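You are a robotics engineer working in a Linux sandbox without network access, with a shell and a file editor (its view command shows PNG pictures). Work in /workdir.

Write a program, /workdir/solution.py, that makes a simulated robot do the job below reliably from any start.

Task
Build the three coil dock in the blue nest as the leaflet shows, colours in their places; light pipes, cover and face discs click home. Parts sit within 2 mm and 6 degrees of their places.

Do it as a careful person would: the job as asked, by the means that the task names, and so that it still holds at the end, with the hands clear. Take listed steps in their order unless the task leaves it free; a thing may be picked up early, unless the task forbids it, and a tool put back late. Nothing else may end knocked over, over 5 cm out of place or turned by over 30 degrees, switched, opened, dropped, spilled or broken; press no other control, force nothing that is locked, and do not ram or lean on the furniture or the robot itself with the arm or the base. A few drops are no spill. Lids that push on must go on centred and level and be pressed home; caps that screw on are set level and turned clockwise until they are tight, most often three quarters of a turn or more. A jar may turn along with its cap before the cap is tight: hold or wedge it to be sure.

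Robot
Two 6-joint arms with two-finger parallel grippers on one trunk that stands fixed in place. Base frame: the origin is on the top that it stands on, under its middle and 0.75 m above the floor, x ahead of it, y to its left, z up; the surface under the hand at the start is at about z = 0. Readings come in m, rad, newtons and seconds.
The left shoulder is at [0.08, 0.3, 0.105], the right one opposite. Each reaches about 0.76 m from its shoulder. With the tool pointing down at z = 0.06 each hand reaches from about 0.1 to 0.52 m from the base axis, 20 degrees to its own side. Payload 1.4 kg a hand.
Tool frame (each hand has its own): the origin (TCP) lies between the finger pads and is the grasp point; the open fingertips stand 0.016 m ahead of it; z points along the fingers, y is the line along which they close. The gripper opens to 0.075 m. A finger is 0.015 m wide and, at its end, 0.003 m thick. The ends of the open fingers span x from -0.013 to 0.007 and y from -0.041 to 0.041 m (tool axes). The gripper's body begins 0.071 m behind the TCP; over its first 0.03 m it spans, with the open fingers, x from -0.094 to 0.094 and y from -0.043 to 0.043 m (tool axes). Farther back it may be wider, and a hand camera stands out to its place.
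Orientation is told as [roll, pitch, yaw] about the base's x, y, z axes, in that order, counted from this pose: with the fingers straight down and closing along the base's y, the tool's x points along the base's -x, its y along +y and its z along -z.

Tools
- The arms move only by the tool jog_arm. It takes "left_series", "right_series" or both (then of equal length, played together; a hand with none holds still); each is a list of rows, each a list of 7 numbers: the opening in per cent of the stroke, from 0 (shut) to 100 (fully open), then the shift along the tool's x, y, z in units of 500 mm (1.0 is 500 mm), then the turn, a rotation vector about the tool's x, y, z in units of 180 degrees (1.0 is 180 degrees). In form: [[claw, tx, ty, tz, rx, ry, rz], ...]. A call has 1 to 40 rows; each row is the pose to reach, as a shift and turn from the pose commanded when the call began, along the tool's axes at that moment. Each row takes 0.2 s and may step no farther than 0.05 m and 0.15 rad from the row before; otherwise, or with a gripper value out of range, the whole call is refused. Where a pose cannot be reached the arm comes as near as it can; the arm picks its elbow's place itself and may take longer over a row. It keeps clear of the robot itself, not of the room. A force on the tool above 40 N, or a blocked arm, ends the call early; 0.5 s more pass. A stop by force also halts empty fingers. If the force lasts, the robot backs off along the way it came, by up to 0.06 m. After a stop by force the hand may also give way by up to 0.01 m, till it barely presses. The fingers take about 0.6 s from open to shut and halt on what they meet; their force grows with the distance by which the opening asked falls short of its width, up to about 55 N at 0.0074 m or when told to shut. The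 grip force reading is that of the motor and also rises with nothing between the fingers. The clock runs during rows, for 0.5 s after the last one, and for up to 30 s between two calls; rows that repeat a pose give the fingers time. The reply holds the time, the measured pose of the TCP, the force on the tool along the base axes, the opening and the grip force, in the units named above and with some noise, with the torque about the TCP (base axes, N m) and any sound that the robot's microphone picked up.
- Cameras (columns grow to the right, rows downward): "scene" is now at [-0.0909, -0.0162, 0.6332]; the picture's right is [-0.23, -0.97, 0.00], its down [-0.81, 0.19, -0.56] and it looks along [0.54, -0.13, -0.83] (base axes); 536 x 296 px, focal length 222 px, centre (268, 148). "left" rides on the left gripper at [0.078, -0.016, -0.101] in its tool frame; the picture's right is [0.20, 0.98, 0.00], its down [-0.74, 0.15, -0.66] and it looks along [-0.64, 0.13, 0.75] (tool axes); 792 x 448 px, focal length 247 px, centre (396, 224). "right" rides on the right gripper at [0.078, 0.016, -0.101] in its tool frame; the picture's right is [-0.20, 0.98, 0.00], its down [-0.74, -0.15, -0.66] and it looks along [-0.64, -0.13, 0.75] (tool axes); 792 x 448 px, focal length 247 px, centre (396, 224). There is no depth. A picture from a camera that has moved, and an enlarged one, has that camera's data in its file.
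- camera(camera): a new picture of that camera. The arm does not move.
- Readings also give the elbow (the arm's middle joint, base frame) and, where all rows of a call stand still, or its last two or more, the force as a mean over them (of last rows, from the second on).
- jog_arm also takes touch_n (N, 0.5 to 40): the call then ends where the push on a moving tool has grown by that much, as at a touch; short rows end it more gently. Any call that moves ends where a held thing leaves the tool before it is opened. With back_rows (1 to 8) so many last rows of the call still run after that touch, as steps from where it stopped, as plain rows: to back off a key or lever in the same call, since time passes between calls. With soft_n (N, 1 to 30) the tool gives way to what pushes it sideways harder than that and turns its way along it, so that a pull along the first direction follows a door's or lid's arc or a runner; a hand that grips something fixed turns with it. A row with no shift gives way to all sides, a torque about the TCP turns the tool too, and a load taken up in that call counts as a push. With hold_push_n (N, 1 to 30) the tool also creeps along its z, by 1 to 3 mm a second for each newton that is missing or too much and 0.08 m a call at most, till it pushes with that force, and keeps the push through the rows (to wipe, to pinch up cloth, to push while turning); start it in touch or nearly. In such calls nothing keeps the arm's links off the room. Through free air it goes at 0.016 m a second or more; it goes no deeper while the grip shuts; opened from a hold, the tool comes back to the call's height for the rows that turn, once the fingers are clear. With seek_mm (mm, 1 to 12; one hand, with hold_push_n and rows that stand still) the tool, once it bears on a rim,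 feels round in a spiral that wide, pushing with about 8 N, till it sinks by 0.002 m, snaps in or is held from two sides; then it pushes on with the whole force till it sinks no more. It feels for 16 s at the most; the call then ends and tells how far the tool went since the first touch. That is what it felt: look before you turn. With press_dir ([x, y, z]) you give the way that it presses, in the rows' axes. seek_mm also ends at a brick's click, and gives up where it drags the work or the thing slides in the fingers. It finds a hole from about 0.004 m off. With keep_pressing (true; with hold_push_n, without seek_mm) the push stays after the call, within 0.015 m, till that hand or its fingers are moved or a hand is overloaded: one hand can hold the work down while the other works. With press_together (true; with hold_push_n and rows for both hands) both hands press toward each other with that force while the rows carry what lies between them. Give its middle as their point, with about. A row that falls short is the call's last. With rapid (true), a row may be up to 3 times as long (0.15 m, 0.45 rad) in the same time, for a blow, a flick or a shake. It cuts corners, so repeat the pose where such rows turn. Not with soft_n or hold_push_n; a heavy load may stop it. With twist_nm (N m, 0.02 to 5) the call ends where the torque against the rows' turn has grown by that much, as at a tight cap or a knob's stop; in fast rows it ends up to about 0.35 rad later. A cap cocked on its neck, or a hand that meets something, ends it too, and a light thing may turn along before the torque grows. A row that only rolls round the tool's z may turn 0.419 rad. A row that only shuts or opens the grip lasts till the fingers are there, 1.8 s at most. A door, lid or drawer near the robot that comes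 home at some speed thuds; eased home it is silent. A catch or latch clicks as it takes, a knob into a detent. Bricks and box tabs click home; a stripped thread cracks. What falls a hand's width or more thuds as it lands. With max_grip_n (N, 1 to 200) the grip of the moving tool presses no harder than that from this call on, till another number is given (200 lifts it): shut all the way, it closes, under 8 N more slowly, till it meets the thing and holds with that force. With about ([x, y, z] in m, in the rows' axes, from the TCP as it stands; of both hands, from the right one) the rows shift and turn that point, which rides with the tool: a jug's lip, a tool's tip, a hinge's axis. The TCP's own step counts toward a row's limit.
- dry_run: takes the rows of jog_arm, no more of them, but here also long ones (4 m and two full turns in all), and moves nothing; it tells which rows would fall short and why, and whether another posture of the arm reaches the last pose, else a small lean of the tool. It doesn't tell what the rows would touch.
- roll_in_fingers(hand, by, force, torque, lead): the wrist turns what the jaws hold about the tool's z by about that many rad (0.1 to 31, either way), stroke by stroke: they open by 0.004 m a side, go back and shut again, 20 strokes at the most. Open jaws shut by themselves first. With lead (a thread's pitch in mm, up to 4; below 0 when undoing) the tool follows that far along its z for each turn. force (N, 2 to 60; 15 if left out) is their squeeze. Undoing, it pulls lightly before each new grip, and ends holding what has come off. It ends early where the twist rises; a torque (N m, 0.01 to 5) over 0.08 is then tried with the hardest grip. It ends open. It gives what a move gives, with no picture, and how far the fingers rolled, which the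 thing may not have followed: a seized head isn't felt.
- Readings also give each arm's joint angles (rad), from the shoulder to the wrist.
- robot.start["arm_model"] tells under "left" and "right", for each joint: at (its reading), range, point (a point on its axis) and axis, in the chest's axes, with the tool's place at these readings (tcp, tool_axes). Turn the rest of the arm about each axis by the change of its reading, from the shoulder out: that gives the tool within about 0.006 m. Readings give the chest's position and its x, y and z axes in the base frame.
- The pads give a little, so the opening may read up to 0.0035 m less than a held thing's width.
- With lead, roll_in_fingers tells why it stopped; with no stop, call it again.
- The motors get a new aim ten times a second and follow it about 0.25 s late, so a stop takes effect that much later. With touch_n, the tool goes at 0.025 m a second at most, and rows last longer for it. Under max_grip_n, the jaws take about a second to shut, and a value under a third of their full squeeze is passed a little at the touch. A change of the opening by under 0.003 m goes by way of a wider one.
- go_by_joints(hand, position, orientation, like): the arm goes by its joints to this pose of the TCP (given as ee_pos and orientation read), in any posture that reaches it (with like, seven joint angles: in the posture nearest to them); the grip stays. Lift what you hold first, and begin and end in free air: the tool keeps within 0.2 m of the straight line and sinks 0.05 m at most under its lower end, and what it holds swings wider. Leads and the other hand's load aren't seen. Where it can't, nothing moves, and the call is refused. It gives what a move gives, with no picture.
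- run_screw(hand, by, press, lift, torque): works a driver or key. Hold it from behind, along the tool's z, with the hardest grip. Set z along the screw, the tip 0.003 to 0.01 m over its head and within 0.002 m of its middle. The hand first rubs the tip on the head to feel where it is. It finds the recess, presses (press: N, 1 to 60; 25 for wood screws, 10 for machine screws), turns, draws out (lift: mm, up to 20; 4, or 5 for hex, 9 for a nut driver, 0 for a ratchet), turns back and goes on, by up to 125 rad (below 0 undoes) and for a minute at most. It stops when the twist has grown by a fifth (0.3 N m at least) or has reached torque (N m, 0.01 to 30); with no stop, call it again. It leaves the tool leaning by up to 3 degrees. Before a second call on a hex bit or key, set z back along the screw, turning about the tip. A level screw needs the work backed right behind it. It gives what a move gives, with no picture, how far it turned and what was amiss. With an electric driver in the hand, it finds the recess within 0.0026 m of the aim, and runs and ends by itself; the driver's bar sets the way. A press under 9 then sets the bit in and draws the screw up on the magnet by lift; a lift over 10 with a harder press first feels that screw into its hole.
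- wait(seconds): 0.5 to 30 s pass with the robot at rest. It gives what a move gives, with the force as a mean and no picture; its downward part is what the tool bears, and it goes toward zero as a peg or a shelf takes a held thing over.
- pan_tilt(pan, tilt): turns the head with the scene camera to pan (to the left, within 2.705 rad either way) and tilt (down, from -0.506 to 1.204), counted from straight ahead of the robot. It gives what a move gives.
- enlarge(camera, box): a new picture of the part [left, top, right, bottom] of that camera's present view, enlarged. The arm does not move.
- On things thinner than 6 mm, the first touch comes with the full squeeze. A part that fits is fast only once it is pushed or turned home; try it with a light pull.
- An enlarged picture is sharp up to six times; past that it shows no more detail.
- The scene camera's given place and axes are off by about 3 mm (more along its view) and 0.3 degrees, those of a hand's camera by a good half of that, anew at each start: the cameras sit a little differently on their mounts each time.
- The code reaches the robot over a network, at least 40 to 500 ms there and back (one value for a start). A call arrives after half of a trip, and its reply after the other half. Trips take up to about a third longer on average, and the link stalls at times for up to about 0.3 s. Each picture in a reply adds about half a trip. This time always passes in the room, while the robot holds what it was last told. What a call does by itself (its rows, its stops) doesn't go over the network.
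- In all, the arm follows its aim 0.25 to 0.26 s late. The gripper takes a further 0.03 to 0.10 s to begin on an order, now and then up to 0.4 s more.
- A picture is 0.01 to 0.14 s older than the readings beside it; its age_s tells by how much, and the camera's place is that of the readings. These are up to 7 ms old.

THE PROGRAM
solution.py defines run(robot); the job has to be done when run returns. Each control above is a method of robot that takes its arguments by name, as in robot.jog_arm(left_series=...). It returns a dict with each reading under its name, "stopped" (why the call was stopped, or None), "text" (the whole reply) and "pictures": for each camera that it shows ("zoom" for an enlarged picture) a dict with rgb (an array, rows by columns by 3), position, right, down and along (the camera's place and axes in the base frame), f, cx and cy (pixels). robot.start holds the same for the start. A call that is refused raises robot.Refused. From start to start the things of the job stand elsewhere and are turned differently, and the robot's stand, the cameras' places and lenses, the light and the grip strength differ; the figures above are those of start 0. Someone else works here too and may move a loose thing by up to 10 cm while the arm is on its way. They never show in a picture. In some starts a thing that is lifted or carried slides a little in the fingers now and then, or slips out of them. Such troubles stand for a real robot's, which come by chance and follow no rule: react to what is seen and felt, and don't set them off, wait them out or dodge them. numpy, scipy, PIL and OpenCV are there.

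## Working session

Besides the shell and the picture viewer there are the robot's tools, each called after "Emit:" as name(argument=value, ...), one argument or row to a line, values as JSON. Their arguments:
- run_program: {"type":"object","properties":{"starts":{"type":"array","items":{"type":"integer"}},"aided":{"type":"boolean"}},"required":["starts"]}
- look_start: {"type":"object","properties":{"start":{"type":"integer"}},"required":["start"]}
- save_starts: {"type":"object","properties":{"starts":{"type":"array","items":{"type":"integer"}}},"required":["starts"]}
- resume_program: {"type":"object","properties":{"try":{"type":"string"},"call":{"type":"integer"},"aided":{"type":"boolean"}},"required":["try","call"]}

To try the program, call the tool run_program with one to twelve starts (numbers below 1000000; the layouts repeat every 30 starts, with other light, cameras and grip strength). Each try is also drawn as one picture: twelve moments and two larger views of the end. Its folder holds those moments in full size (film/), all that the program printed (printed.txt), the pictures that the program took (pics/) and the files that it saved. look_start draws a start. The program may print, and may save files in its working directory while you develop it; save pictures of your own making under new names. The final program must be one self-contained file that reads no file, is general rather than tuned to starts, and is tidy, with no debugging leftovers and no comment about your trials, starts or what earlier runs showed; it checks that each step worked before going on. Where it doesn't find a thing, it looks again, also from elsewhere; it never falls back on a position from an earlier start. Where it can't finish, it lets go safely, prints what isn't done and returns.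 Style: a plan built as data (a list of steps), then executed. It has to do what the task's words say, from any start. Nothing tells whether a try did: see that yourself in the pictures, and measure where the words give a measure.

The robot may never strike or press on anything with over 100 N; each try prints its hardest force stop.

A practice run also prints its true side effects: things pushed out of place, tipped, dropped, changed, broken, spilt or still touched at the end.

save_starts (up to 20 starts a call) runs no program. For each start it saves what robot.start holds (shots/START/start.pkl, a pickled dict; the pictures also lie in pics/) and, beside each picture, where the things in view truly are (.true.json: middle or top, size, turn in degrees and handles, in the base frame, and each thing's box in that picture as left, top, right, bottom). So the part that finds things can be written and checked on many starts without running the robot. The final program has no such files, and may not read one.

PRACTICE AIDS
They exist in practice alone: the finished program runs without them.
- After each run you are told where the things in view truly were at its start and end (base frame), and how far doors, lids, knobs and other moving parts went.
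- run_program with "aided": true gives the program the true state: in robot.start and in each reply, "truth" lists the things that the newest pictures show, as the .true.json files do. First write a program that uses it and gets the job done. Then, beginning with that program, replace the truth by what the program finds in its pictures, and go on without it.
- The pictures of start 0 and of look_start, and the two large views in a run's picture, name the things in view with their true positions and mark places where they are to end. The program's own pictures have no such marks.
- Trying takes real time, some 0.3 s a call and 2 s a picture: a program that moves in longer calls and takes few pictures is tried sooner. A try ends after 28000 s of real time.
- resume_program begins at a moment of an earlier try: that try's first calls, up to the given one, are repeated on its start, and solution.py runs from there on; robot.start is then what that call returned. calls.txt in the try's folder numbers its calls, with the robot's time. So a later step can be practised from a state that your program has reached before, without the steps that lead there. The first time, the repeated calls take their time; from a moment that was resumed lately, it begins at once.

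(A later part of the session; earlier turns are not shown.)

```bash
cd /workdir && cat src/00_head.py src/10_shape.py src/20_fit.py
```

```text
"""Builds the three coil dock in the blue nest, in the order of its leaflet.

The head camera maps the bench. Every grasp and every placing is then aimed with the hand's own
camera, by fitting the known outline of the part, and of what it goes on, to enlarged pictures.
Lengths are in metres, except in the drawings of the parts, which are in millimetres.
"""
import itertools
from collections import Counter, namedtuple
from contextlib import suppress
from dataclasses import dataclass
from functools import lru_cache

import cv2
import numpy as np
from scipy import ndimage
from scipy.spatial import ConvexHull
from scipy.spatial.transform import Rotation

MM = 1e-3
DEG = np.pi / 180
UP = np.array([0.0, 0.0, 1.0])


class Trouble(Exception):
    """A step did not work out as it should."""


# ---------------------------------------------------------------- poses

def turn(vector):
    return cv2.Rodrigues(np.asarray(vector, float))[0]


def turn_x(angle):
    return turn([angle, 0, 0])


def turn_y(angle):
    return turn([0, angle, 0])


def turn_z(angle):
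    return turn([0, 0, angle])


def turn_vector(rotation):
    return Rotation.from_matrix(rotation).as_rotvec()


def pose(rotation=None, position=(0, 0, 0)):
    out = np.eye(4)
    out[:3, 3] = position
    if rotation is not None:
        out[:3, :3] = rotation
    return out


def inverse(a):
    return pose(a[:3, :3].T, -a[:3, :3].T @ a[:3, 3])


def apply(a, points):
    return np.asarray(points) @ a[:3, :3].T + a[:3, 3]


def moved(a, step):
    """Pose a after a turn step[:3] and a shift step[3:], both in its own axes."""
    return a @ pose(turn(step[:3]), step[3:])


def step_between(a, b):
    d = inverse(a) @ b
    return np.r_[turn_vector(d[:3, :3]), d[:3, 3]]


def shifted(a, shift):
    return pose(a[:3, :3], a[:3, 3] + shift)


def drawn_back(tool, distance):
    """The tool's pose so far straight up, or back along itself if it leans far."""
    return shifted(tool, distance * (UP if -tool[2, 2] > np.cos(26 * DEG) else -tool[:3, 2]))


def level(x, y, z=0.0, yaw=0.0):
    return pose(turn_z(yaw), (x, y, z))


def yaw_of(a):
    return np.arctan2(a[1, 0], a[0, 0])


def angle_between(u, v):
    return np.arctan2(np.linalg.norm(np.cross(u, v)), np.dot(u, v))


def wrapped(angle, period=2 * np.pi):
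    return (angle + period / 2) % period - period / 2


def skew(v):
    return np.array([[0, -v[2], v[1]], [v[2], 0, -v[0]], [-v[1], v[0], 0]])


def carry_steps(a):
    """Matrix that takes a small step of frame X to the same motion as a step of frame X @ a."""
    back = a[:3, :3].T
    return np.block([[back, np.zeros((3, 3))], [-back @ skew(a[:3, 3]), back]])



# ---------------------------------------------------------------- outlines of things

BRIGHT = np.array([0.58, 0.58, 0.58])
DARK = -BRIGHT
PALE = np.array([0.95, -0.3, -0.1])
ORANGE = np.array([0.95, 0.15, -0.3])
BLUE = np.array([0.0, -0.55, 0.85])
GREEN = np.array([-0.3, 0.85, -0.5])
ANY = np.zeros(3)
ALWAYS, INSIDE, OUTSIDE = 0, 1, -1


class Drum(namedtuple("Drum", "middle radius bottom top bore", defaults=[0.0])):
    """An upright cylinder, perhaps with a bore of that radius."""

    def shifted(self, shift):
        return self._replace(middle=self.middle + shift[:2], bottom=self.bottom + shift[2],
                             top=self.top + shift[2])

    def distances(self, points):
        aside = np.linalg.norm(points[:, :2] - self.middle, axis=1) - self.radius
        return np.maximum(aside, np.maximum(self.bottom - points[:, 2], points[:, 2] - self.top))

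    def stops(self, points, rays, grow):
        offset, flat = points[:, :2] - self.middle, (rays[:, :2] ** 2).sum(1)
        middle = -(offset * rays[:, :2]).sum(1) / flat
        square = middle ** 2 - ((offset ** 2).sum(1) - (self.radius + grow) ** 2) / flat
        half = np.sqrt(np.maximum(square, 0))
        ends = np.sort((np.array([self.bottom - grow, self.top + grow]) - points[:, 2:]) / rays[:, 2:])
        enter, leave = np.maximum(middle - half, ends[:, 0]), np.minimum(middle + half, ends[:, 1])
        stopped = enter.clip(0) < leave.clip(0, 1)
        return stopped & ~self.passes(points, rays, grow) if self.bore else stopped

    def passes(self, points, rays, grow):
        """Which rays leave by the bore without meeting its wall."""
        ends = [points + rays * ((z - points[:, 2:]) / rays[:, 2:]).clip(0) for z in (self.bottom, self.top)]
        return np.all([np.linalg.norm(end[:, :2] - self.middle, axis=1) < self.bore - grow
                       for end in ends], axis=0)


class Hull(namedtuple("Hull", "planes holes")):
    """A convex solid, with the bores of drums as the holes through it."""

    def shifted(self, shift):
        normals = self.planes[:, :3]
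        return Hull(np.c_[normals, self.planes[:, 3] - normals @ shift],
                    [hole.shifted(shift) for hole in self.holes])

    def distances(self, points):
        return (points @ self.planes[:, :3].T + self.planes[:, 3]).max(1)

    def stops(self, points, rays, grow):
        rate = rays @ self.planes[:, :3].T
        crossing = (grow - self.planes[:, 3] - points @ self.planes[:, :3].T) / rate
        stopped = (np.where(rate < 0, crossing, 0).max(1, initial=0)
                   < np.where(rate > 0, crossing, 1).min(1, initial=1))
        for hole in self.holes:
            stopped &= ~hole.passes(points, rays, grow)
        return stopped


def circle(radius, z, count=12, x=0.0, y=0.0):
    angle = np.arange(count) * 2 * np.pi / count
    return np.c_[x + radius * np.cos(angle), y + radius * np.sin(angle), np.full(count, z)]


def lattice(*axes):
    return np.array(list(itertools.product(*axes)), float)


class Shape:
    """Edges of a thing, and the solids that can hide edges. Drawn in millimetres.

    An edge's tint is the colour by which its inner side differs from its outer side. Some edges
    show only to an eye that is INSIDE or OUTSIDE of them.
    """

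    def __init__(self):
        self.edges, self.shafts, self.solids = [], [], []
        self.bounds = np.zeros((0, 3))

    def _enclose(self, corners):
        corners = np.vstack([self.bounds, corners])
        self.bounds = np.array([corners.min(0), corners.max(0)])

    def _edge(self, points, tangents, inward, tint, shows):
        parts = np.broadcast_arrays(points * MM, tangents, inward, tint)
        self.edges.append(np.c_[np.hstack(parts), np.full(len(points), shows)])

    def line(self, a, b, inward, tint=ANY, pitch=3.0, shows=ALWAYS):
        a, b = np.array(a, float), np.array(b, float)
        length = np.linalg.norm(b - a)
        count = max(2, int(length / pitch))
        share = (np.arange(count)[:, None] + 0.5) / count
        self._edge(a + share * (b - a), (b - a) / length, np.array(inward, float), tint, shows)

    def frame(self, x0, x1, y0, y1, z, tint=ANY, pitch=3.0, corner=0.5, shows=ALWAYS):
        for y, inward in ((y0, 1), (y1, -1)):
            self.line((x0 + corner, y, z), (x1 - corner, y, z), (0, inward, 0), tint, pitch, shows)
        for x, inward in ((x0, 1), (x1, -1)):
            self.line((x, y0 + corner, z), (x, y1 - corner, z), (inward, 0, 0), tint, pitch, shows)

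    def ring(self, x, y, z, radius, tint=ANY, count=24, shows=ALWAYS):
        out = circle(1, 0, count)
        self._edge((x, y, z) + radius * out, np.cross(UP, out), -out, tint, shows)

    def box(self, x0, x1, y0, y1, z0, z1, holes=()):
        """Holes are (x, radius) pairs on the middle line."""
        planes = np.c_[np.vstack([-np.eye(3), np.eye(3)]), np.array([x0, y0, z0, -x1, -y1, -z1]) * MM]
        self.solids.append(Hull(planes, [Drum(np.array([x, 0]) * MM, *np.array([bore, z0, z1, bore]) * MM)
                                         for x, bore in holes]))
        self._enclose(np.array([(x0, y0, z0), (x1, y1, z1)]) * MM)

    def hull(self, corners):
        self.solids.append(Hull(ConvexHull(np.array(corners) * MM).equations, []))
        self._enclose(np.array(corners) * MM)

    def drum(self, x, y, radius, z0, z1, bore=0.0):
        self.solids.append(Drum(np.array([x, y]) * MM, *np.array([radius, z0, z1, bore]) * MM))
        self._enclose(np.array([(x - radius, y - radius, z0), (x + radius, y + radius, z1)]) * MM)

    def shaft(self, x, y, radius, z0, z1, tint=ANY, count=8):
        """An upright cylinder whose flanks are seen as edges."""
        self.drum(x, y, radius, z0, z1)
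        self.shafts.append((self.solids[-1], tint, count))

    def add(self, other, x=0.0, z=0.0, edges=True):
        """Takes in another shape, set down at x and z (millimetres)."""
        shift = np.array([x, 0, z]) * MM
        self.solids += [solid.shifted(shift) for solid in other.solids]
        self._enclose(other.bounds + shift)
        if edges:
            self.edges += [edge + np.r_[shift, np.zeros(10)] for edge in other.edges]
            self.shafts += [(drum.shifted(shift), tint, count) for drum, tint, count in other.shafts]
        return self

    def corners(self, grow=0.0):
        return lattice(*(self.bounds + [[-grow], [grow]]).T)

    def span(self):
        return np.ptp(np.vstack(self.edges)[:, :3], axis=0).max()

    def distances(self, points):
        """How far the points lie outside the solids, at least."""
        return np.min([solid.distances(points) for solid in self.solids], axis=0)

    def samples(self, eye):
        """Rows of point, tangent, inward and tint, for the edges that show from the eye."""
        rows = np.vstack(self.edges)
        rows = [rows[rows[:, 12] * ((eye - rows[:, :3]) * rows[:, 6:9]).sum(1) >= 0, :12]]
        for drum, tint, count in self.shafts:
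            toward = eye[:2] - drum.middle
            if np.linalg.norm(toward) > 1.5 * drum.radius:
                spread = np.arccos(drum.radius / np.linalg.norm(toward))
                heights = np.linspace(drum.bottom, drum.top, 2 * count + 1)[1::2, None]
                for angle in np.arctan2(toward[1], toward[0]) + np.array([-spread, spread]):
                    out = np.array([np.cos(angle), np.sin(angle), 0])
                    points = np.r_[drum.middle, 0] + drum.radius * out + heights * UP
                    rows.append(np.hstack(np.broadcast_arrays(points, UP, -out, tint)))
        rows = np.vstack(rows)
        return rows[~self.hides(rows[:, :3], eye)]

    def hides(self, points, eye, grow=-0.2 * MM):
        """Which points have one of the solids between them and the eye."""
        rays = eye - points
        rays[np.abs(rays) < 1e-9] = 1e-9
        hidden = np.zeros(len(points), bool)
        for solid in self.solids:
            hidden |= solid.stops(points, rays, grow)
        return hidden


class Balls(namedtuple("Balls", "rows")):
    """Balls (x, y, z, radius) that can hide points, as a shape can."""

    def hides(self, points, eye, grow=0.0):
        rays, offsets = eye - points, self.rows[:, None, :3] - points
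        shares = ((offsets * rays).sum(2) / (rays ** 2).sum(1)).clip(0, 1)
        return (np.linalg.norm(offsets - shares[..., None] * rays, axis=2) < self.rows[:, 3:] + grow).any(0)


# ---------------------------------------------------------------- fitting outlines to pictures

class Picture:
    def __init__(self, data):
        self.rgb = np.asarray(data["rgb"])
        self.f, self.centre = data["f"], np.array([data["cx"], data["cy"]])
        self.size = np.array(self.rgb.shape[1::-1])
        axes = np.c_[data["right"], data["down"], data["along"]]
        self.pose = pose(Rotation.from_matrix(axes).as_matrix(), data["position"])

    def project(self, points):
        """Pixels of points given in the camera's frame."""
        return self.centre.astype(points.dtype) + self.f * points[..., :2] / np.maximum(points[..., 2:], 1e-3)

    def inside(self, pixels, margin=3):
        return ((pixels >= margin) & (pixels <= self.size - margin)).all(-1)

    @lru_cache(8)
    def blurred(self, blur):
        image = self.rgb.astype(np.float32)
        return cv2.GaussianBlur(image, (0, 0), blur) if blur else image

    def colours(self, pixels, blur=0.0):
        grid = (pixels - 0.5).astype(np.float32)
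        return cv2.remap(self.blurred(round(3 * blur) / 3), grid[..., 0], grid[..., 1], cv2.INTER_LINEAR,
                         borderMode=cv2.BORDER_REPLICATE)

    @lru_cache(6)
    def slopes(self, blur, shrink):
        """Colour gradients down and across a shrunk and blurred copy, evened out for brightness."""
        small = cv2.resize(self.rgb.astype(np.float32), None, fx=1 / shrink, fy=1 / shrink,
                           interpolation=cv2.INTER_AREA)
        smooth = cv2.GaussianBlur(small, (0, 0), blur / shrink)
        gain = 100 * max(1.0, 0.8 * blur) / shrink / (60 + smooth.mean(2, keepdims=True))
        return [slope * gain for slope in np.gradient(smooth, axis=(0, 1))]


Fit = namedtuple("Fit", "pose step information support count")


class Fitter:
    """Finds a shape's pose in the camera's frame from pictures taken from one place.

    Blinds are (shape, pose) pairs of other things that may stand in front of it.
    """

    def __init__(self, pictures, shape, blinds=()):
        self.pictures = sorted(pictures, key=lambda picture: -picture.f)
        self.shape, self.blinds = shape, blinds

    def seen(self, where):
        """Per picture, the visible edge samples that no sharper picture shows."""
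        rows = self.shape.samples(inverse(where)[:3, 3])
        points = apply(where, rows[:, :3])
        free = points[:, 2] > 0.03
        for shape, place in self.blinds:
            back = inverse(place)
            free &= ~shape.hides(apply(back, points), back[:3, 3], grow=0.7 * MM)
        for picture in self.pictures:
            mine = free & picture.inside(picture.project(points), 5)
            free &= ~mine
            if mine.any():
                yield picture, rows[mine]

    @staticmethod
    def outline(picture, rows, where):
        """Pixels, inward normals, and how far along these the pixels move per step of the pose."""
        points = apply(where, rows[:, :3])
        pixels = picture.project(points)
        along = picture.project(apply(where, rows[:, :3] + 1e-4 * rows[:, 3:6])) - pixels
        inward = picture.project(apply(where, rows[:, :3] + 1e-4 * rows[:, 6:9])) - pixels
        normals = along[:, ::-1] * (-1, 1) / (np.linalg.norm(along, axis=1, keepdims=True) + 1e-12)
        normals *= np.where((normals * inward).sum(1, keepdims=True) < 0, -1, 1)
        depth = points[:, 2:]
        pull = np.c_[normals, -(normals * points[:, :2] / depth).sum(1)] * picture.f / depth
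        pull = pull @ where[:3, :3]
        return pixels, normals, np.c_[np.cross(rows[:, :3], pull), pull]

    @staticmethod
    def strengths(picture, rows, pixels, normals, offsets, blur):
        """How much like the expected edge the picture is at the offsets along each normal."""
        tangents = normals[:, ::-1] * (-1, 1)
        lines = pixels[:, None] + offsets[None, :, None] * normals[:, None]
        spread = max(1.5, 1.5 * blur)
        grid = np.concatenate([lines + k * spread * tangents[:, None] for k in (-1, 0, 1)], 1)
        profile = picture.colours(grid, blur).reshape(len(rows), 3, len(offsets), 3).mean(1)
        rise = np.gradient(profile, offsets, axis=1) * max(1.0, 0.8 * blur)
        rise *= 100 / (60 + profile.mean(2, keepdims=True))
        return Fitter.likeness(rise, rows[:, None, 9:12]) * picture.inside(lines, 1)

    @staticmethod
    def likeness(rise, tint):
        """An edge of another tint than expected still counts, but for less."""
        size = np.sqrt(np.einsum("...c,...c", rise, rise))
        return np.maximum(np.einsum("...c,...c", rise, tint), np.where(tint.any(-1), 0.15, 0.7) * size)

    def scores(self, where, steps, grain):
        """How well each of many trial steps away from a pose fits, judged at a grain (metres)."""
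        score = np.zeros(len(steps))
        turns = where[:3, :3] @ Rotation.from_rotvec(steps[:, :3]).as_matrix()
        shifts = apply(where, steps[:, 3:])
        for picture, rows in self.seen(where):
            rows = rows[::1 + len(rows) // 160]
            _, normals, _ = self.outline(picture, rows, where)
            blur = max(0.8, 0.6 * grain * picture.f / np.linalg.norm(where[:3, 3]))
            blur = float(np.exp(np.round(4 * np.log(blur)) / 4))
            shrink = max(1, int(blur / 1.5))
            slope_v, slope_u = picture.slopes(blur, shrink)
            pixels = picture.project(rows[:, :3] @ turns.transpose(0, 2, 1) + shifts[:, None])
            last = np.array(slope_u.shape[1::-1]) - 1
            u, v = np.moveaxis(np.clip(pixels / shrink, 0, last).astype(int), -1, 0)
            rise = slope_u[v, u] * normals[:, :1] + slope_v[v, u] * normals[:, 1:]
            strength = self.likeness(rise, rows[:, 9:12])
            score += np.where(picture.inside(pixels, 0), strength / (strength + 5), 0.3).sum(1)
        return score

    def doubt(self, where, spread):
        """How far the outline may lie from where it is expected, in metres."""
        squares = [np.einsum("ni,ij,nj->n", pull, spread, pull) / picture.f ** 2
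                   for picture, rows in self.seen(where)
                   for pull in [self.outline(picture, rows, where)[2]]]
        return np.sqrt(np.hstack(squares).mean()) * np.linalg.norm(where[:3, 3]) if squares else 0.0

    def locate(self, guess, spread):
        """The best fit within the spread: trial poses are drawn, and the best ones followed up."""
        doubt, size = self.doubt(guess, spread), self.shape.span()
        draws = np.random.default_rng(0).standard_normal((3000, 6)) @ np.linalg.cholesky(spread).T
        starts, fine = [guess], max(0.7 * MM, 0.01 * size)
        if doubt > 0.7 * fine:
            grain = np.clip(doubt / 3, fine, 0.12 * size)
            order = np.argsort(-np.hstack([self.scores(guess, 1.3 * some, grain) for some in np.split(draws, 3)]))
            starts = [self.narrow(moved(guess, 1.3 * draws[k]), draws[:500] / doubt, grain, fine)
                      for k in order[:4]]
        fits = [self.refine(guess, spread, 1.2 * fine, start) for start in starts]
        return max(fits, key=lambda fit: fit.support * np.sqrt(fit.count) * np.exp(
            -0.004 * fit.step @ np.linalg.solve(spread, fit.step)))

    def narrow(self, where, draws, grain, fine):
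        """Climbs to the best fit near a pose, at an ever finer grain."""
        for width in np.geomspace(grain, fine, 2 + int(grain > 2 * fine)):
            steps = 1.2 * width * draws
            where = moved(where, steps[np.argsort(-self.scores(where, steps, width))[:4]].mean(0))
        return where

    def matches(self, where, reach):
        """Per picture: samples, their pull on the pose, offsets to the edges and trust in these."""
        for picture, rows in self.seen(where):
            pixels, normals, pull = self.outline(picture, rows, where)
            sigma = max(0.9, reach * picture.f / np.linalg.norm(where[:3, 3]))
            offsets = np.linspace(-1, 1, 25) * (2.5 * sigma + 2)
            strength = self.strengths(picture, rows, pixels, normals, offsets, 0.3 * sigma)
            before, here, after = strength[:, :-2], strength[:, 1:-1], strength[:, 2:]
            peak = (here > before) & (here >= after)
            bend = np.minimum(before - 2 * here + after, -1e-6)
            places = offsets[1:-1] + peak * 0.5 * (before - after) / bend * (offsets[1] - offsets[0])
            odds = peak * here ** 2 / (here ** 2 + 25) * np.sqrt(here / 10 + 0.2)
            odds = odds * np.exp(-0.5 * (places / sigma) ** 2)
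            total = odds.sum(1)
            miss = (odds * places).sum(1) / (total + 1e-9)
            yield picture, rows, pull, miss, total / (total + 0.1), sigma

    def refine(self, guess, spread, reach=1.5 * MM, start=None):
        """Draws the outline onto the edges. Spread is the guess's covariance, in its own axes."""
        prior = np.linalg.inv(spread)
        where = guess if start is None else start
        information, support, count = np.zeros((6, 6)), 0.0, 0
        for width in np.r_[np.geomspace(reach, 0.2 * MM, 7), 0.2 * MM, 0.2 * MM]:
            information, drive, found, count = np.zeros((6, 6)), np.zeros(6), 0.0, 0
            for picture, rows, pull, miss, trust, sigma in self.matches(where, width):
                weight = trust / (sigma + 0.5) ** 2
                information += (pull * weight[:, None]).T @ pull
                drive += pull.T @ (weight * miss)
                found, count = found + trust.sum(), count + len(rows)
            share = min(1.0, 120 / max(count, 1))
            information, support = information * share, found / max(count, 1)
            drive = drive * share - prior @ step_between(guess, where)
            where = moved(where, np.linalg.solve(information + prior, drive))
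        return Fit(where, step_between(guess, where), information, support, count)


def spread_of(tilt, yaw, across, height):
    return np.diag(np.square([tilt, tilt, yaw, across, across, height]))
```

```bash
cd /workdir && cat src/22_chart.py src/25_parts.py src/27_plan.py
```

```text
# ---------------------------------------------------------------- finding things by their colours

class Paint:
    """Ranges of redness, blueness and brightness: logarithms of ratios, evened out by the bench."""
    BENCH = (-2.0, -0.27), (-0.14, 0.04), (-0.9, 0.8)
    BLUE = (-0.9, -0.1), (0.2, 1.0), (-0.8, 1.0)
    GREEN = (-1.4, -0.17), (-0.8, -0.15), (-0.9, 0.7)
    ORANGE = (0.28, 0.8), (-1.2, -0.27), (-0.7, 1.0)
    RED = (0.6, 1.6), (-0.35, 0.15), (-0.7, 0.8)
    YELLOW = (-0.05, 0.33), (-2.0, -0.5), (-0.2, 1.0)
    PINK = (0.14, 0.5), (-0.04, 0.25), (0.1, 1.1)
    WHITE = (-0.25, 0.16), (-0.17, 0.15), (0.33, 2.0)
    SNOW = (-0.25, 0.16), (-0.17, 0.15), (0.65, 2.0)
    GREY = (-0.22, 0.12), (-0.07, 0.2), (0.15, 0.85)
    SLATE = (-0.22, 0.14), (-0.06, 0.2), (-0.9, 0.35)
    GLASS = (-0.58, -0.1), (-0.025, 0.2), (-0.7, 1.1)
    BLACK = (-0.4, 0.25), (-0.2, 0.22), (-4.0, -0.15)


# At least that share of the points (millimetres) has the paint, or else lacks it.
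Patch = namedtuple("Patch", "paint least points has", defaults=[True])


def lacks(paint, least, points):
    return Patch(paint, least, points, False)


class Chart:
    """The bench as seen from one place, redrawn from straight above."""
    CELL = 1.5 * MM
    XS, YS = np.arange(-0.06, 0.8, CELL), np.arange(-0.87, 0.87, CELL)

    def __init__(self, pictures, camera):
        self.eye, self.masks = camera[:3, 3], {}
        colours = np.zeros((len(self.XS), len(self.YS), 3), np.float32)
        self.shown = np.zeros(colours.shape[:2], bool)
        across, along, _, origin = inverse(camera)[:3].T
        local = np.float32(self.XS[:, None, None] * across + origin) + np.float32(self.YS[:, None] * along)
        steep = np.linalg.norm(local, axis=2) < 2.4 * self.eye[2]
        for picture in pictures:
            pixels = picture.project(local)
            inside = picture.inside(pixels, 1) & steep
            colours[inside] = picture.colours(pixels, 0.6)[inside]
            self.shown |= inside
        red, green, blue = np.log(colours + 8).transpose(2, 0, 1)
        brightness = np.log(colours.mean(2) + 8)
        bench = self.shown & (red - green < -0.4) & (np.abs(blue - green + 0.06) < 0.13)
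        cast, light = (np.median(tone[bench]) if bench.any() else 0 for tone in (blue - green + 0.06, brightness))
        self.tones = red - green, blue - green - cast, brightness - light

    @classmethod
    def cells(cls, x, y):
        return tuple(np.rint((place - axis[0]) / cls.CELL).astype(int).clip(0, len(axis) - 1)
                     for place, axis in ((x, cls.XS), (y, cls.YS)))

    @classmethod
    def extent(cls, mask):
        """The least and the greatest x and y of the mask's broad parts."""
        rows, columns = np.nonzero(ndimage.binary_opening(mask, np.ones((15, 15))))
        return np.array([(axis[cells.min()], axis[cells.max()])
                         for axis, cells in ((cls.XS, rows), (cls.YS, columns))]).T

    def mask(self, paint):
        if paint not in self.masks:
            self.masks[paint] = self.shown & np.all([(low < tone) & (tone < high) for tone, (low, high)
                                                     in zip(self.tones, paint)], axis=0)
        return self.masks[paint]

    def shares(self, patch, spots, height):
        """For each spot (x, y, yaw), the share of the patch's points that look as they should."""
        x, y, z = (patch.points.T * MM).astype(np.float32)
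        scale = self.eye[2] / (self.eye[2] - height - z)
        found = []
        for some in np.array_split(spots.astype(np.float32), 1 + len(spots) * len(x) // 100000):
            cos, sin = np.cos(some[:, 2:]), np.sin(some[:, 2:])
            places = some[:, :1] + cos * x - sin * y, some[:, 1:2] + sin * x + cos * y
            cells = self.cells(*(eye + scale * (place - eye) for place, eye in zip(places, self.eye)))
            found.append((self.shown[cells] & (self.mask(patch.paint)[cells] == patch.has)).mean(1))
        return np.concatenate(found)

    def matches(self, patches, spots, height):
        """The spots at which all the patches match, with a score as a fourth column."""
        scores = np.zeros(len(spots))
        for patch in patches:
            shares = self.shares(patch, spots, height)
            good = shares >= patch.least
            spots, scores = spots[good], (scores + shares)[good]
        return np.c_[spots, scores]

    def search(self, patches, period, height):
        """Poses in which the patches match, best first. The first patch is round the middle."""
        size = max(np.abs(patch.points[:, :2]).max() for patch in patches) * MM
        step = np.clip(size / 50, self.CELL, 4 * MM)
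        grid = np.stack(np.meshgrid(np.arange(0, 0.72, step), np.arange(-0.8, 0.8, step), 0), -1)
        middles = self.matches(patches[:1], grid.reshape(-1, 3), height)[:, :3]
        found = np.vstack([self.matches(patches[1:], middles + yaw * UP, height)
                           for yaw in np.arange(0, period or 1e-3, 2 * step / size)])
        spots, scores = found[:, :3], found[:, 3]
        while len(spots):
            best = spots[np.argmax(scores)]
            off = np.c_[spots[:, :2] - best[:2], wrapped(spots[:, 2] - best[2], period or 1)]
            apart = np.hypot(off[:, 0], off[:, 1])
            near = (apart < 0.7 * size) & (np.abs(off[:, 2]) < 1)
            x, y, yaw = best + off[near & (apart < 10 * MM) & (scores > scores.max() - 0.05)].mean(0)
            yield level(x, y, height, yaw)
            spots, scores = spots[~near], scores[~near]


# ---------------------------------------------------------------- drawings of the parts

POSTS, SOCKETS, FAN_PLACE = (-72, 2, 76), (-35, 39, 113), -114
NEST_TOP = 10.2


def leaflet_point(across, up):
    return np.array([0.5 * up, across, 0.866 * up])


def leaflet_shape():
    s = Shape()
    corners = [leaflet_point(*corner) for corner in ((-213, 0), (213, 0), (213, 304), (-213, 304))]
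    for k in range(4):
        s.line(corners[k - 1], corners[k], corners[k - 2] - corners[k - 1], BRIGHT, 10)
    s.hull(corners + [(200, -213, 0), (200, 213, 0)])
    return s


def nest_shape():
    s = Shape()
    s.frame(-155, 155, -44.8, 44.8, 10, BLUE, pitch=5)
    s.box(-155, 155, -44.8, 44.8, 0, 10)
    s.frame(-154.1, -142.9, -28, 28, 11.1, ORANGE)
    for a in (-1, 1):
        ridges = [(*sorted((a * 136.9, a * 141.4)), -20, 20)]
        for b in (-1, 1):
            s.ring(a * 147, b * 37, 11.5, 3.8, BRIGHT, 16)
            ridges.append((*sorted((a * 78, a * 122)), *sorted((b * 30.7, b * 35.3))))
        for ridge in ridges:
            s.frame(*ridge, 14.1, pitch=5)
            s.box(*ridge, 10, 14.1)
    return s


def floor_shape():
    s = Shape()
    s.frame(-135, 135, -29.3, 29.3, 2.4, DARK, pitch=5, shows=INSIDE)
    s.frame(-135, 135, -29.2, 29.2, 0.1, DARK, pitch=5, shows=OUTSIDE)
    s.box(-135, 135, -29.2, 29.2, 0, 2.4)
    s.frame(-129.7, 129.7, -24.8, 24.8, 8.2, pitch=8)
    s.box(-129.7, 129.7, -24.8, 24.8, 2, 8.2)
    s.frame(-129.2, -106, -22, 22, 11.6, ORANGE)
    s.box(-129.2, -106, -22, 22, 2, 11.6)
    for x in (-100, *SOCKETS):
        s.frame(x - 1.8, x + 1.8, -19.7, 19.7, 11.7, pitch=4)
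        s.box(x - 1.8, x + 1.8, -19.7, 19.7, 2, 11.7)
    for x in POSTS:
        s.ring(x, 0, 11.6, 7.8)
        s.drum(x, 0, 7.8, 2, 11.6)
        s.shaft(x, 0, 3.8, 11.6, 30.4)
        s.ring(x, 0, 30.4, 3.8, count=16)
        s.ring(x, 0, 32, 2.3, count=12)
    return s


def board_shape():
    s = Shape()
    s.frame(-130, 130, -24.3, 24.3, 1.6, GREEN, pitch=5)
    s.box(-130, 130, -24.3, 24.3, 0, 1.6)
    for x in POSTS:
        s.ring(x, 0, 1.6, 4.5, -GREEN, 16)
    for x in SOCKETS:
        s.ring(x, 0, 7.7, 7.2, shows=INSIDE)
        s.ring(x, 0, 7.7, 5.15, count=16)
        s.ring(x, 0, 1.6, 7.2, -GREEN)
        s.drum(x, 0, 7.2, 1.6, 7.7)
        for a in (-1, 1):
            s.frame(x + a * 6.5 - 3, x + a * 6.5 + 3, -a * 17 - 3, -a * 17 + 3, 2.4, -GREEN, 2)
    for half, tint in ((15.7, BRIGHT), (13.2, DARK)):
        s.frame(FAN_PLACE - half, FAN_PLACE + half, -half, half, 5, tint, corner=2)
    s.box(FAN_PLACE - 15.7, FAN_PLACE + 15.7, -15.7, 15.7, 1.6, 5)
    return s


def fan_shape():
    s = Shape()
    s.frame(-12.8, 12.8, -12.8, 12.8, 12.7, DARK, 1.5, 2, INSIDE)
    s.frame(-12.6, 12.6, -12.6, 12.6, 0.3, DARK, 1.5, 2, OUTSIDE)
    s.frame(-11, 11, -11, 11, 13, ANY, 2, 2, OUTSIDE)
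    s.ring(0, 0, 12.5, 4.5, ORANGE, 32)
    s.box(-12.6, 12.6, -12.6, 12.6, 0.3, 12.5)
    return s


def pipe_shape():
    s = Shape()
    s.shaft(0, 0, 4.95, 0.7, 21.9, PALE, 14)
    s.ring(0, 0, 0.7, 4.95, PALE, 36)
    s.ring(0, 0, 21.9, 4.95, count=36)
    s.ring(0, 0, 24.1, 3.3, count=20)
    return s


def sink_shape():
    s = Shape()
    s.ring(0, 0, 10, 4.35, count=36)
    s.drum(0, 0, 11, 0, 10)
    for k in range(20):
        spin = turn_z(k * np.pi / 10)
        for a in (-1, 1):
            s.line(spin @ (12, a * 1.2, 10), spin @ (16.6, a * 0.75, 10), spin @ (0, -a, 0), PALE, 1.6)
        s.line(spin @ (17, -0.4, 10), spin @ (17, 0.4, 10), spin @ (-1, 0, 0), PALE)
    return s


def disc_shape(radius, bottom, top, tint=ANY, bore=0.0):
    s = Shape()
    s.ring(0, 0, top, radius, tint, 56, INSIDE)
    s.ring(0, 0, bottom, radius, tint, 56, OUTSIDE)
    s.drum(0, 0, radius, bottom, top, bore)
    if bore:
        s.ring(0, 0, top, bore, count=20, shows=OUTSIDE)
    return s


def coil_shape(radius):
    s = disc_shape(radius, 0.1, 4, bore=4.35)
    s.ring(0, 0, 4, radius - 3.1, count=40)
    s.ring(0, 0, 4, 8.1)
    return s


def cover_shape():
    s = Shape()
    s.frame(-135, 135, -29, 29, 33, BRIGHT, pitch=5)
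    s.frame(-135, 135, -29, 29, 0, BRIGHT, pitch=5)
    holes = [(x, 22.7) for x in POSTS] + [(x, 6) for x in SOCKETS]
    s.box(-135, 135, -29, 29, 30, 33, holes)
    for a in (-1, 1):
        s.box(*sorted((a * 131, a * 135)), -29, 29, 0, 31)
        s.box(-135, 135, *sorted((a * 25, a * 29)), 0, 31)
    for x, radius in holes:
        s.ring(x, 0, 33, radius, DARK, 8 + int(1.4 * radius))
    for y in range(-15, 16, 5):
        s.frame(-126, -102, y - 1.1, y + 1.1, 33, DARK, pitch=6)
    return s


def face_shape():
    s = Shape()
    s.ring(0, 0, 11, 24.85, count=48)
    s.ring(0, 0, 9.75, 26, count=56)
    s.ring(0, 0, 5.2, 26, count=56, shows=OUTSIDE)
    s.drum(0, 0, 24.85, 9, 11)
    s.shaft(0, 0, 26, 5.2, 9.75, count=3)
    return s


def finger_outline(half):
    """The edges of both fingers as their own camera sees them, half open by so many millimetres."""
    s = Shape()
    for a in (-1, 1):
        s.line((-7, a * half, 11.7), (-12.1, a * half, 6.9), (0, 0, -1), DARK, 1.2)
        s.line((-13.6, a * half, 5.4), (-36.2, a * half, -27), (1, 0, 0), DARK, 2)
        s.line((6, a * (half + 3), 11), (6, a * (half + 7.4), -13.4), (0, -a, 0), DARK, 1.5)
        s.line((6, a * (half + 7.4), -13.4), (6, a * (half + 21.8), -48), (0, -a, 0), DARK, 2)
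    return s


def finger_solids(half):
    s = Shape()
    s.box(-94, 12, -60, 60, -100, -66)
    for a in (-1, 1):
        tip = [(7, 14, 3.2), (-6, 14, 3.2), (-13, 7, 4)]
        waist = [(7, -13.4, 7.6), (-27, -13.4, 7.6)]
        root = [(8, -66, 29), (-64, -66, 29)]
        for corners in (tip + waist, waist + root):
            s.hull([(x, a * (half + y), z) for x, z, thick in corners for y in (0, thick)])
    return s


# ---------------------------------------------------------------- the parts and the plan

@dataclass(frozen=True)
class Grip:
    """Where the fingers take a part (millimetres), and by what steps they may turn round it.

    A flat part on the bench is taken with the fingertips pushed down on the bench.
    """
    width: float
    tips: float
    top: float
    x: float = 0.0
    period: float = 0.0
    push: float = 0.0


@dataclass(frozen=True, eq=False)
class Kind:
    """A sort of thing: half its length and width, and its height, in millimetres.

    Period is the turn that maps it onto itself, zero for round parts. It may lie on a rack of the
    height shelf. Its best grip comes first. Its guides begin at the height entry above its place; it is let go at drop.
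    A part that clicks home has spots (along x) on which it may be pressed.
    """
    name: str
    shape: Shape
    looks: tuple
    size: tuple
    period: float = 0.0
    grips: tuple = ()
    entry: float = 0.0
    drop: float = 0.0
    shelf: float = 0.0
    spots: tuple = ()
    squeeze: float = 20.0

    @property
    def long(self):
        return self.size[0] > 100


def circles(z, *radii):
    return np.vstack([circle(radius, z, 10) for radius in radii])


def border(length, width, z):
    return np.vstack([lattice(np.linspace(-length, length, 9), (-width, width), [z]),
                      lattice((-length, length), np.linspace(-width, width, 7), [z])])


def coil(colour, paint, radius):
    looks = (Patch(paint, 0.5, circles(4, 6.2)), Patch(Paint.ORANGE, 0.6, circles(4, radius / 2 + 2.5)),
             Patch(paint, 0.3, circles(4, radius - 1.5)))
    grips = Grip(2 * radius, -1.5, 4), Grip(2 * radius, 0.3, 4, push=3)
    return Kind(colour + " coil", coil_shape(radius), looks, (radius, radius, 4), 0, grips,
                entry=6.3, drop=2, shelf=15)


def face(colour, paint):
    looks = (Patch(paint, 1, circle(2, 11, 3)), Patch(paint, 0.95, circles(11, 4, 7, 12, 22)),
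             lacks(paint, 0.7, circles(8, 33)))
    return Kind(colour + " face disc", face_shape(), looks, (26, 26, 11), 0, (Grip(52, 5.5, 11),),
                entry=6, spots=(0,))


WHOLE = 2 * np.pi
LEAFLET = Kind("leaflet", leaflet_shape(), (
    Patch(Paint.WHITE, 0.6, np.array([leaflet_point(y, 8) for y in range(-20, 21, 10)])),
    lacks(Paint.WHITE, 0.6, lattice([-12], range(-200, 201, 50), [0])),
    Patch(Paint.WHITE, 0.7, np.array([leaflet_point(*p) for p in lattice(range(-208, 209, 52), (8, 50, 100))])),
    lacks(Paint.WHITE, 0.6, np.array([leaflet_point(*p) for p in lattice((-226, 226), (10, 40, 70, 100))]))),
    (200, 213, 263), WHOLE)
NEST = Kind("nest", nest_shape(), (
    Patch(Paint.BLUE, 0.1, circles(10, 40)),
    Patch(Paint.BLUE, 0.5, border(134, 40, 10)),
    lacks(Paint.BLUE, 0.8, border(162, 52, 8)),
    Patch(Paint.BLUE, 0.6, lattice([148], range(-25, 26, 10), [10]))),
    (155, 45, 14), WHOLE)
FLOOR = Kind("floor", floor_shape(), (
    Patch(Paint.SLATE, 0.5, circles(8, 15)),
    Patch(Paint.ORANGE, 0.5, lattice((-123, -112), (-15, 0, 15), [11.6])),
    Patch(Paint.SLATE, 0.6, lattice((-90, -55, -15, 20, 58, 95, 125), (-19, 19), [8])),
    lacks(Paint.SLATE, 0.4, border(143, 37, 3))),
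    (135, 29, 32), WHOLE, (Grip(7.8, 16, 30, x=2),), entry=4, shelf=7, squeeze=40)
BOARD = Kind("board", board_shape(), (
    Patch(Paint.GREEN, 0.6, circles(1.6, 14)),
    Patch(Paint.BLACK, 0.3, np.vstack([circle(6, 7.7, 4, x) for x in SOCKETS])),
    Patch(Paint.GREEN, 0.55, border(122, 18, 1.6)),
    lacks(Paint.GREEN, 0.8, border(137, 31, 1.6)),
    Patch(Paint.WHITE, 0, border(14.5, 14.5, 5) + (FAN_PLACE, 0, 0))),
    (130, 24.5, 8), WHOLE, (Grip(49, -5, 1.6, period=np.pi),), entry=20, shelf=14)
FAN = Kind("fan", fan_shape(), (
    Patch(Paint.ORANGE, 0.7, circle(1.5, 12.5, 4)),
    Patch(Paint.BLACK, 0.7, border(10, 10, 13)),
    lacks(Paint.BLACK, 0.25, border(16, 16, 8))),
    (13, 13, 13), WHOLE / 4, (Grip(26, 6.5, 13, period=WHOLE / 4),), entry=4.5)
PIPE = Kind("light pipe", pipe_shape(), (
    Patch(Paint.WHITE, 0.75, circle(1.7, 24, 4)),
    Patch(Paint.GLASS, 0.6, lattice([0], [0], range(4, 15, 2))),
    lacks(Paint.WHITE, 0.5, circles(24, 8.5)),
    Patch(Paint.BENCH, 0.25, circles(24, 10, 14))),
    (5, 5, 24), 0, (Grip(10, 10, 22), Grip(10, 15, 22)), entry=6.1, spots=(0,), squeeze=35)
SINK = Kind("heat sink", sink_shape(), (
    Patch(Paint.WHITE, 0.8, circles(10, 8)),
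    lacks(Paint.WHITE, 0.5, circle(1, 10, 4)),
    lacks(Paint.WHITE, 0.6, circles(8, 23))),
    (17, 17, 10), 0, (Grip(34, 3, 10),), entry=18.3)
FERRITE = Kind("ferrite", disc_shape(21.9, 0.2, 1.8, bore=4.35), (
    Patch(Paint.BLACK, 0.9, circles(2, 10)),
    Patch(Paint.BLACK, 0.9, circles(2, 18)),
    lacks(Paint.BLACK, 0.7, circles(2, 26))),
    (22, 22, 2), 0, (Grip(44, -4, 2), Grip(44, 0.3, 2, push=3)), entry=8.3, shelf=15.3)
COVER = Kind("cover", cover_shape(), (
    Patch(Paint.WHITE, 0.4, circles(33, 26)),
    lacks(Paint.WHITE, 0.8, lattice(POSTS, (-10, 10), [33])),
    Patch(Paint.WHITE, 0.8, lattice((-97, -35, 39, 105, 125), (-22, -14, 14, 22), [33])),
    lacks(Paint.SNOW, 0, lattice((-120, -114, -108), range(-15, 16, 5), [33])),
    lacks(Paint.WHITE, 0.3, border(142, 36, 33))),
    (135, 29, 33), WHOLE, (Grip(58, 16, 33, period=np.pi),), entry=11, spots=(-114, 127), squeeze=35)
COILS = coil("blue", Paint.BLUE, 21.4), coil("yellow", Paint.YELLOW, 18), coil("red", Paint.RED, 14.35)
FACES = face("black", Paint.BLACK), face("grey", Paint.GREY), face("pink", Paint.PINK)

# A step puts a part x along the dock from its middle, and z above the nest's plate (millimetres).
Step = namedtuple("Step", "kind x z")
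PLAN = [
    Step(FLOOR, 0, 0),
    Step(BOARD, 0, 12.1),
    Step(FAN, FAN_PLACE, 13.7),
    *(Step(PIPE, x, 13.7) for x in SOCKETS),
    *(Step(SINK, x, 13.7) for x in POSTS),
    *(Step(FERRITE, x, 23.7) for x in POSTS),
    *(Step(kind, x, 25.7) for kind, x in zip(COILS, POSTS)),
    Step(COVER, 0, 3),
    *(Step(kind, x, 31) for kind, x in zip(FACES, POSTS)),
]
```

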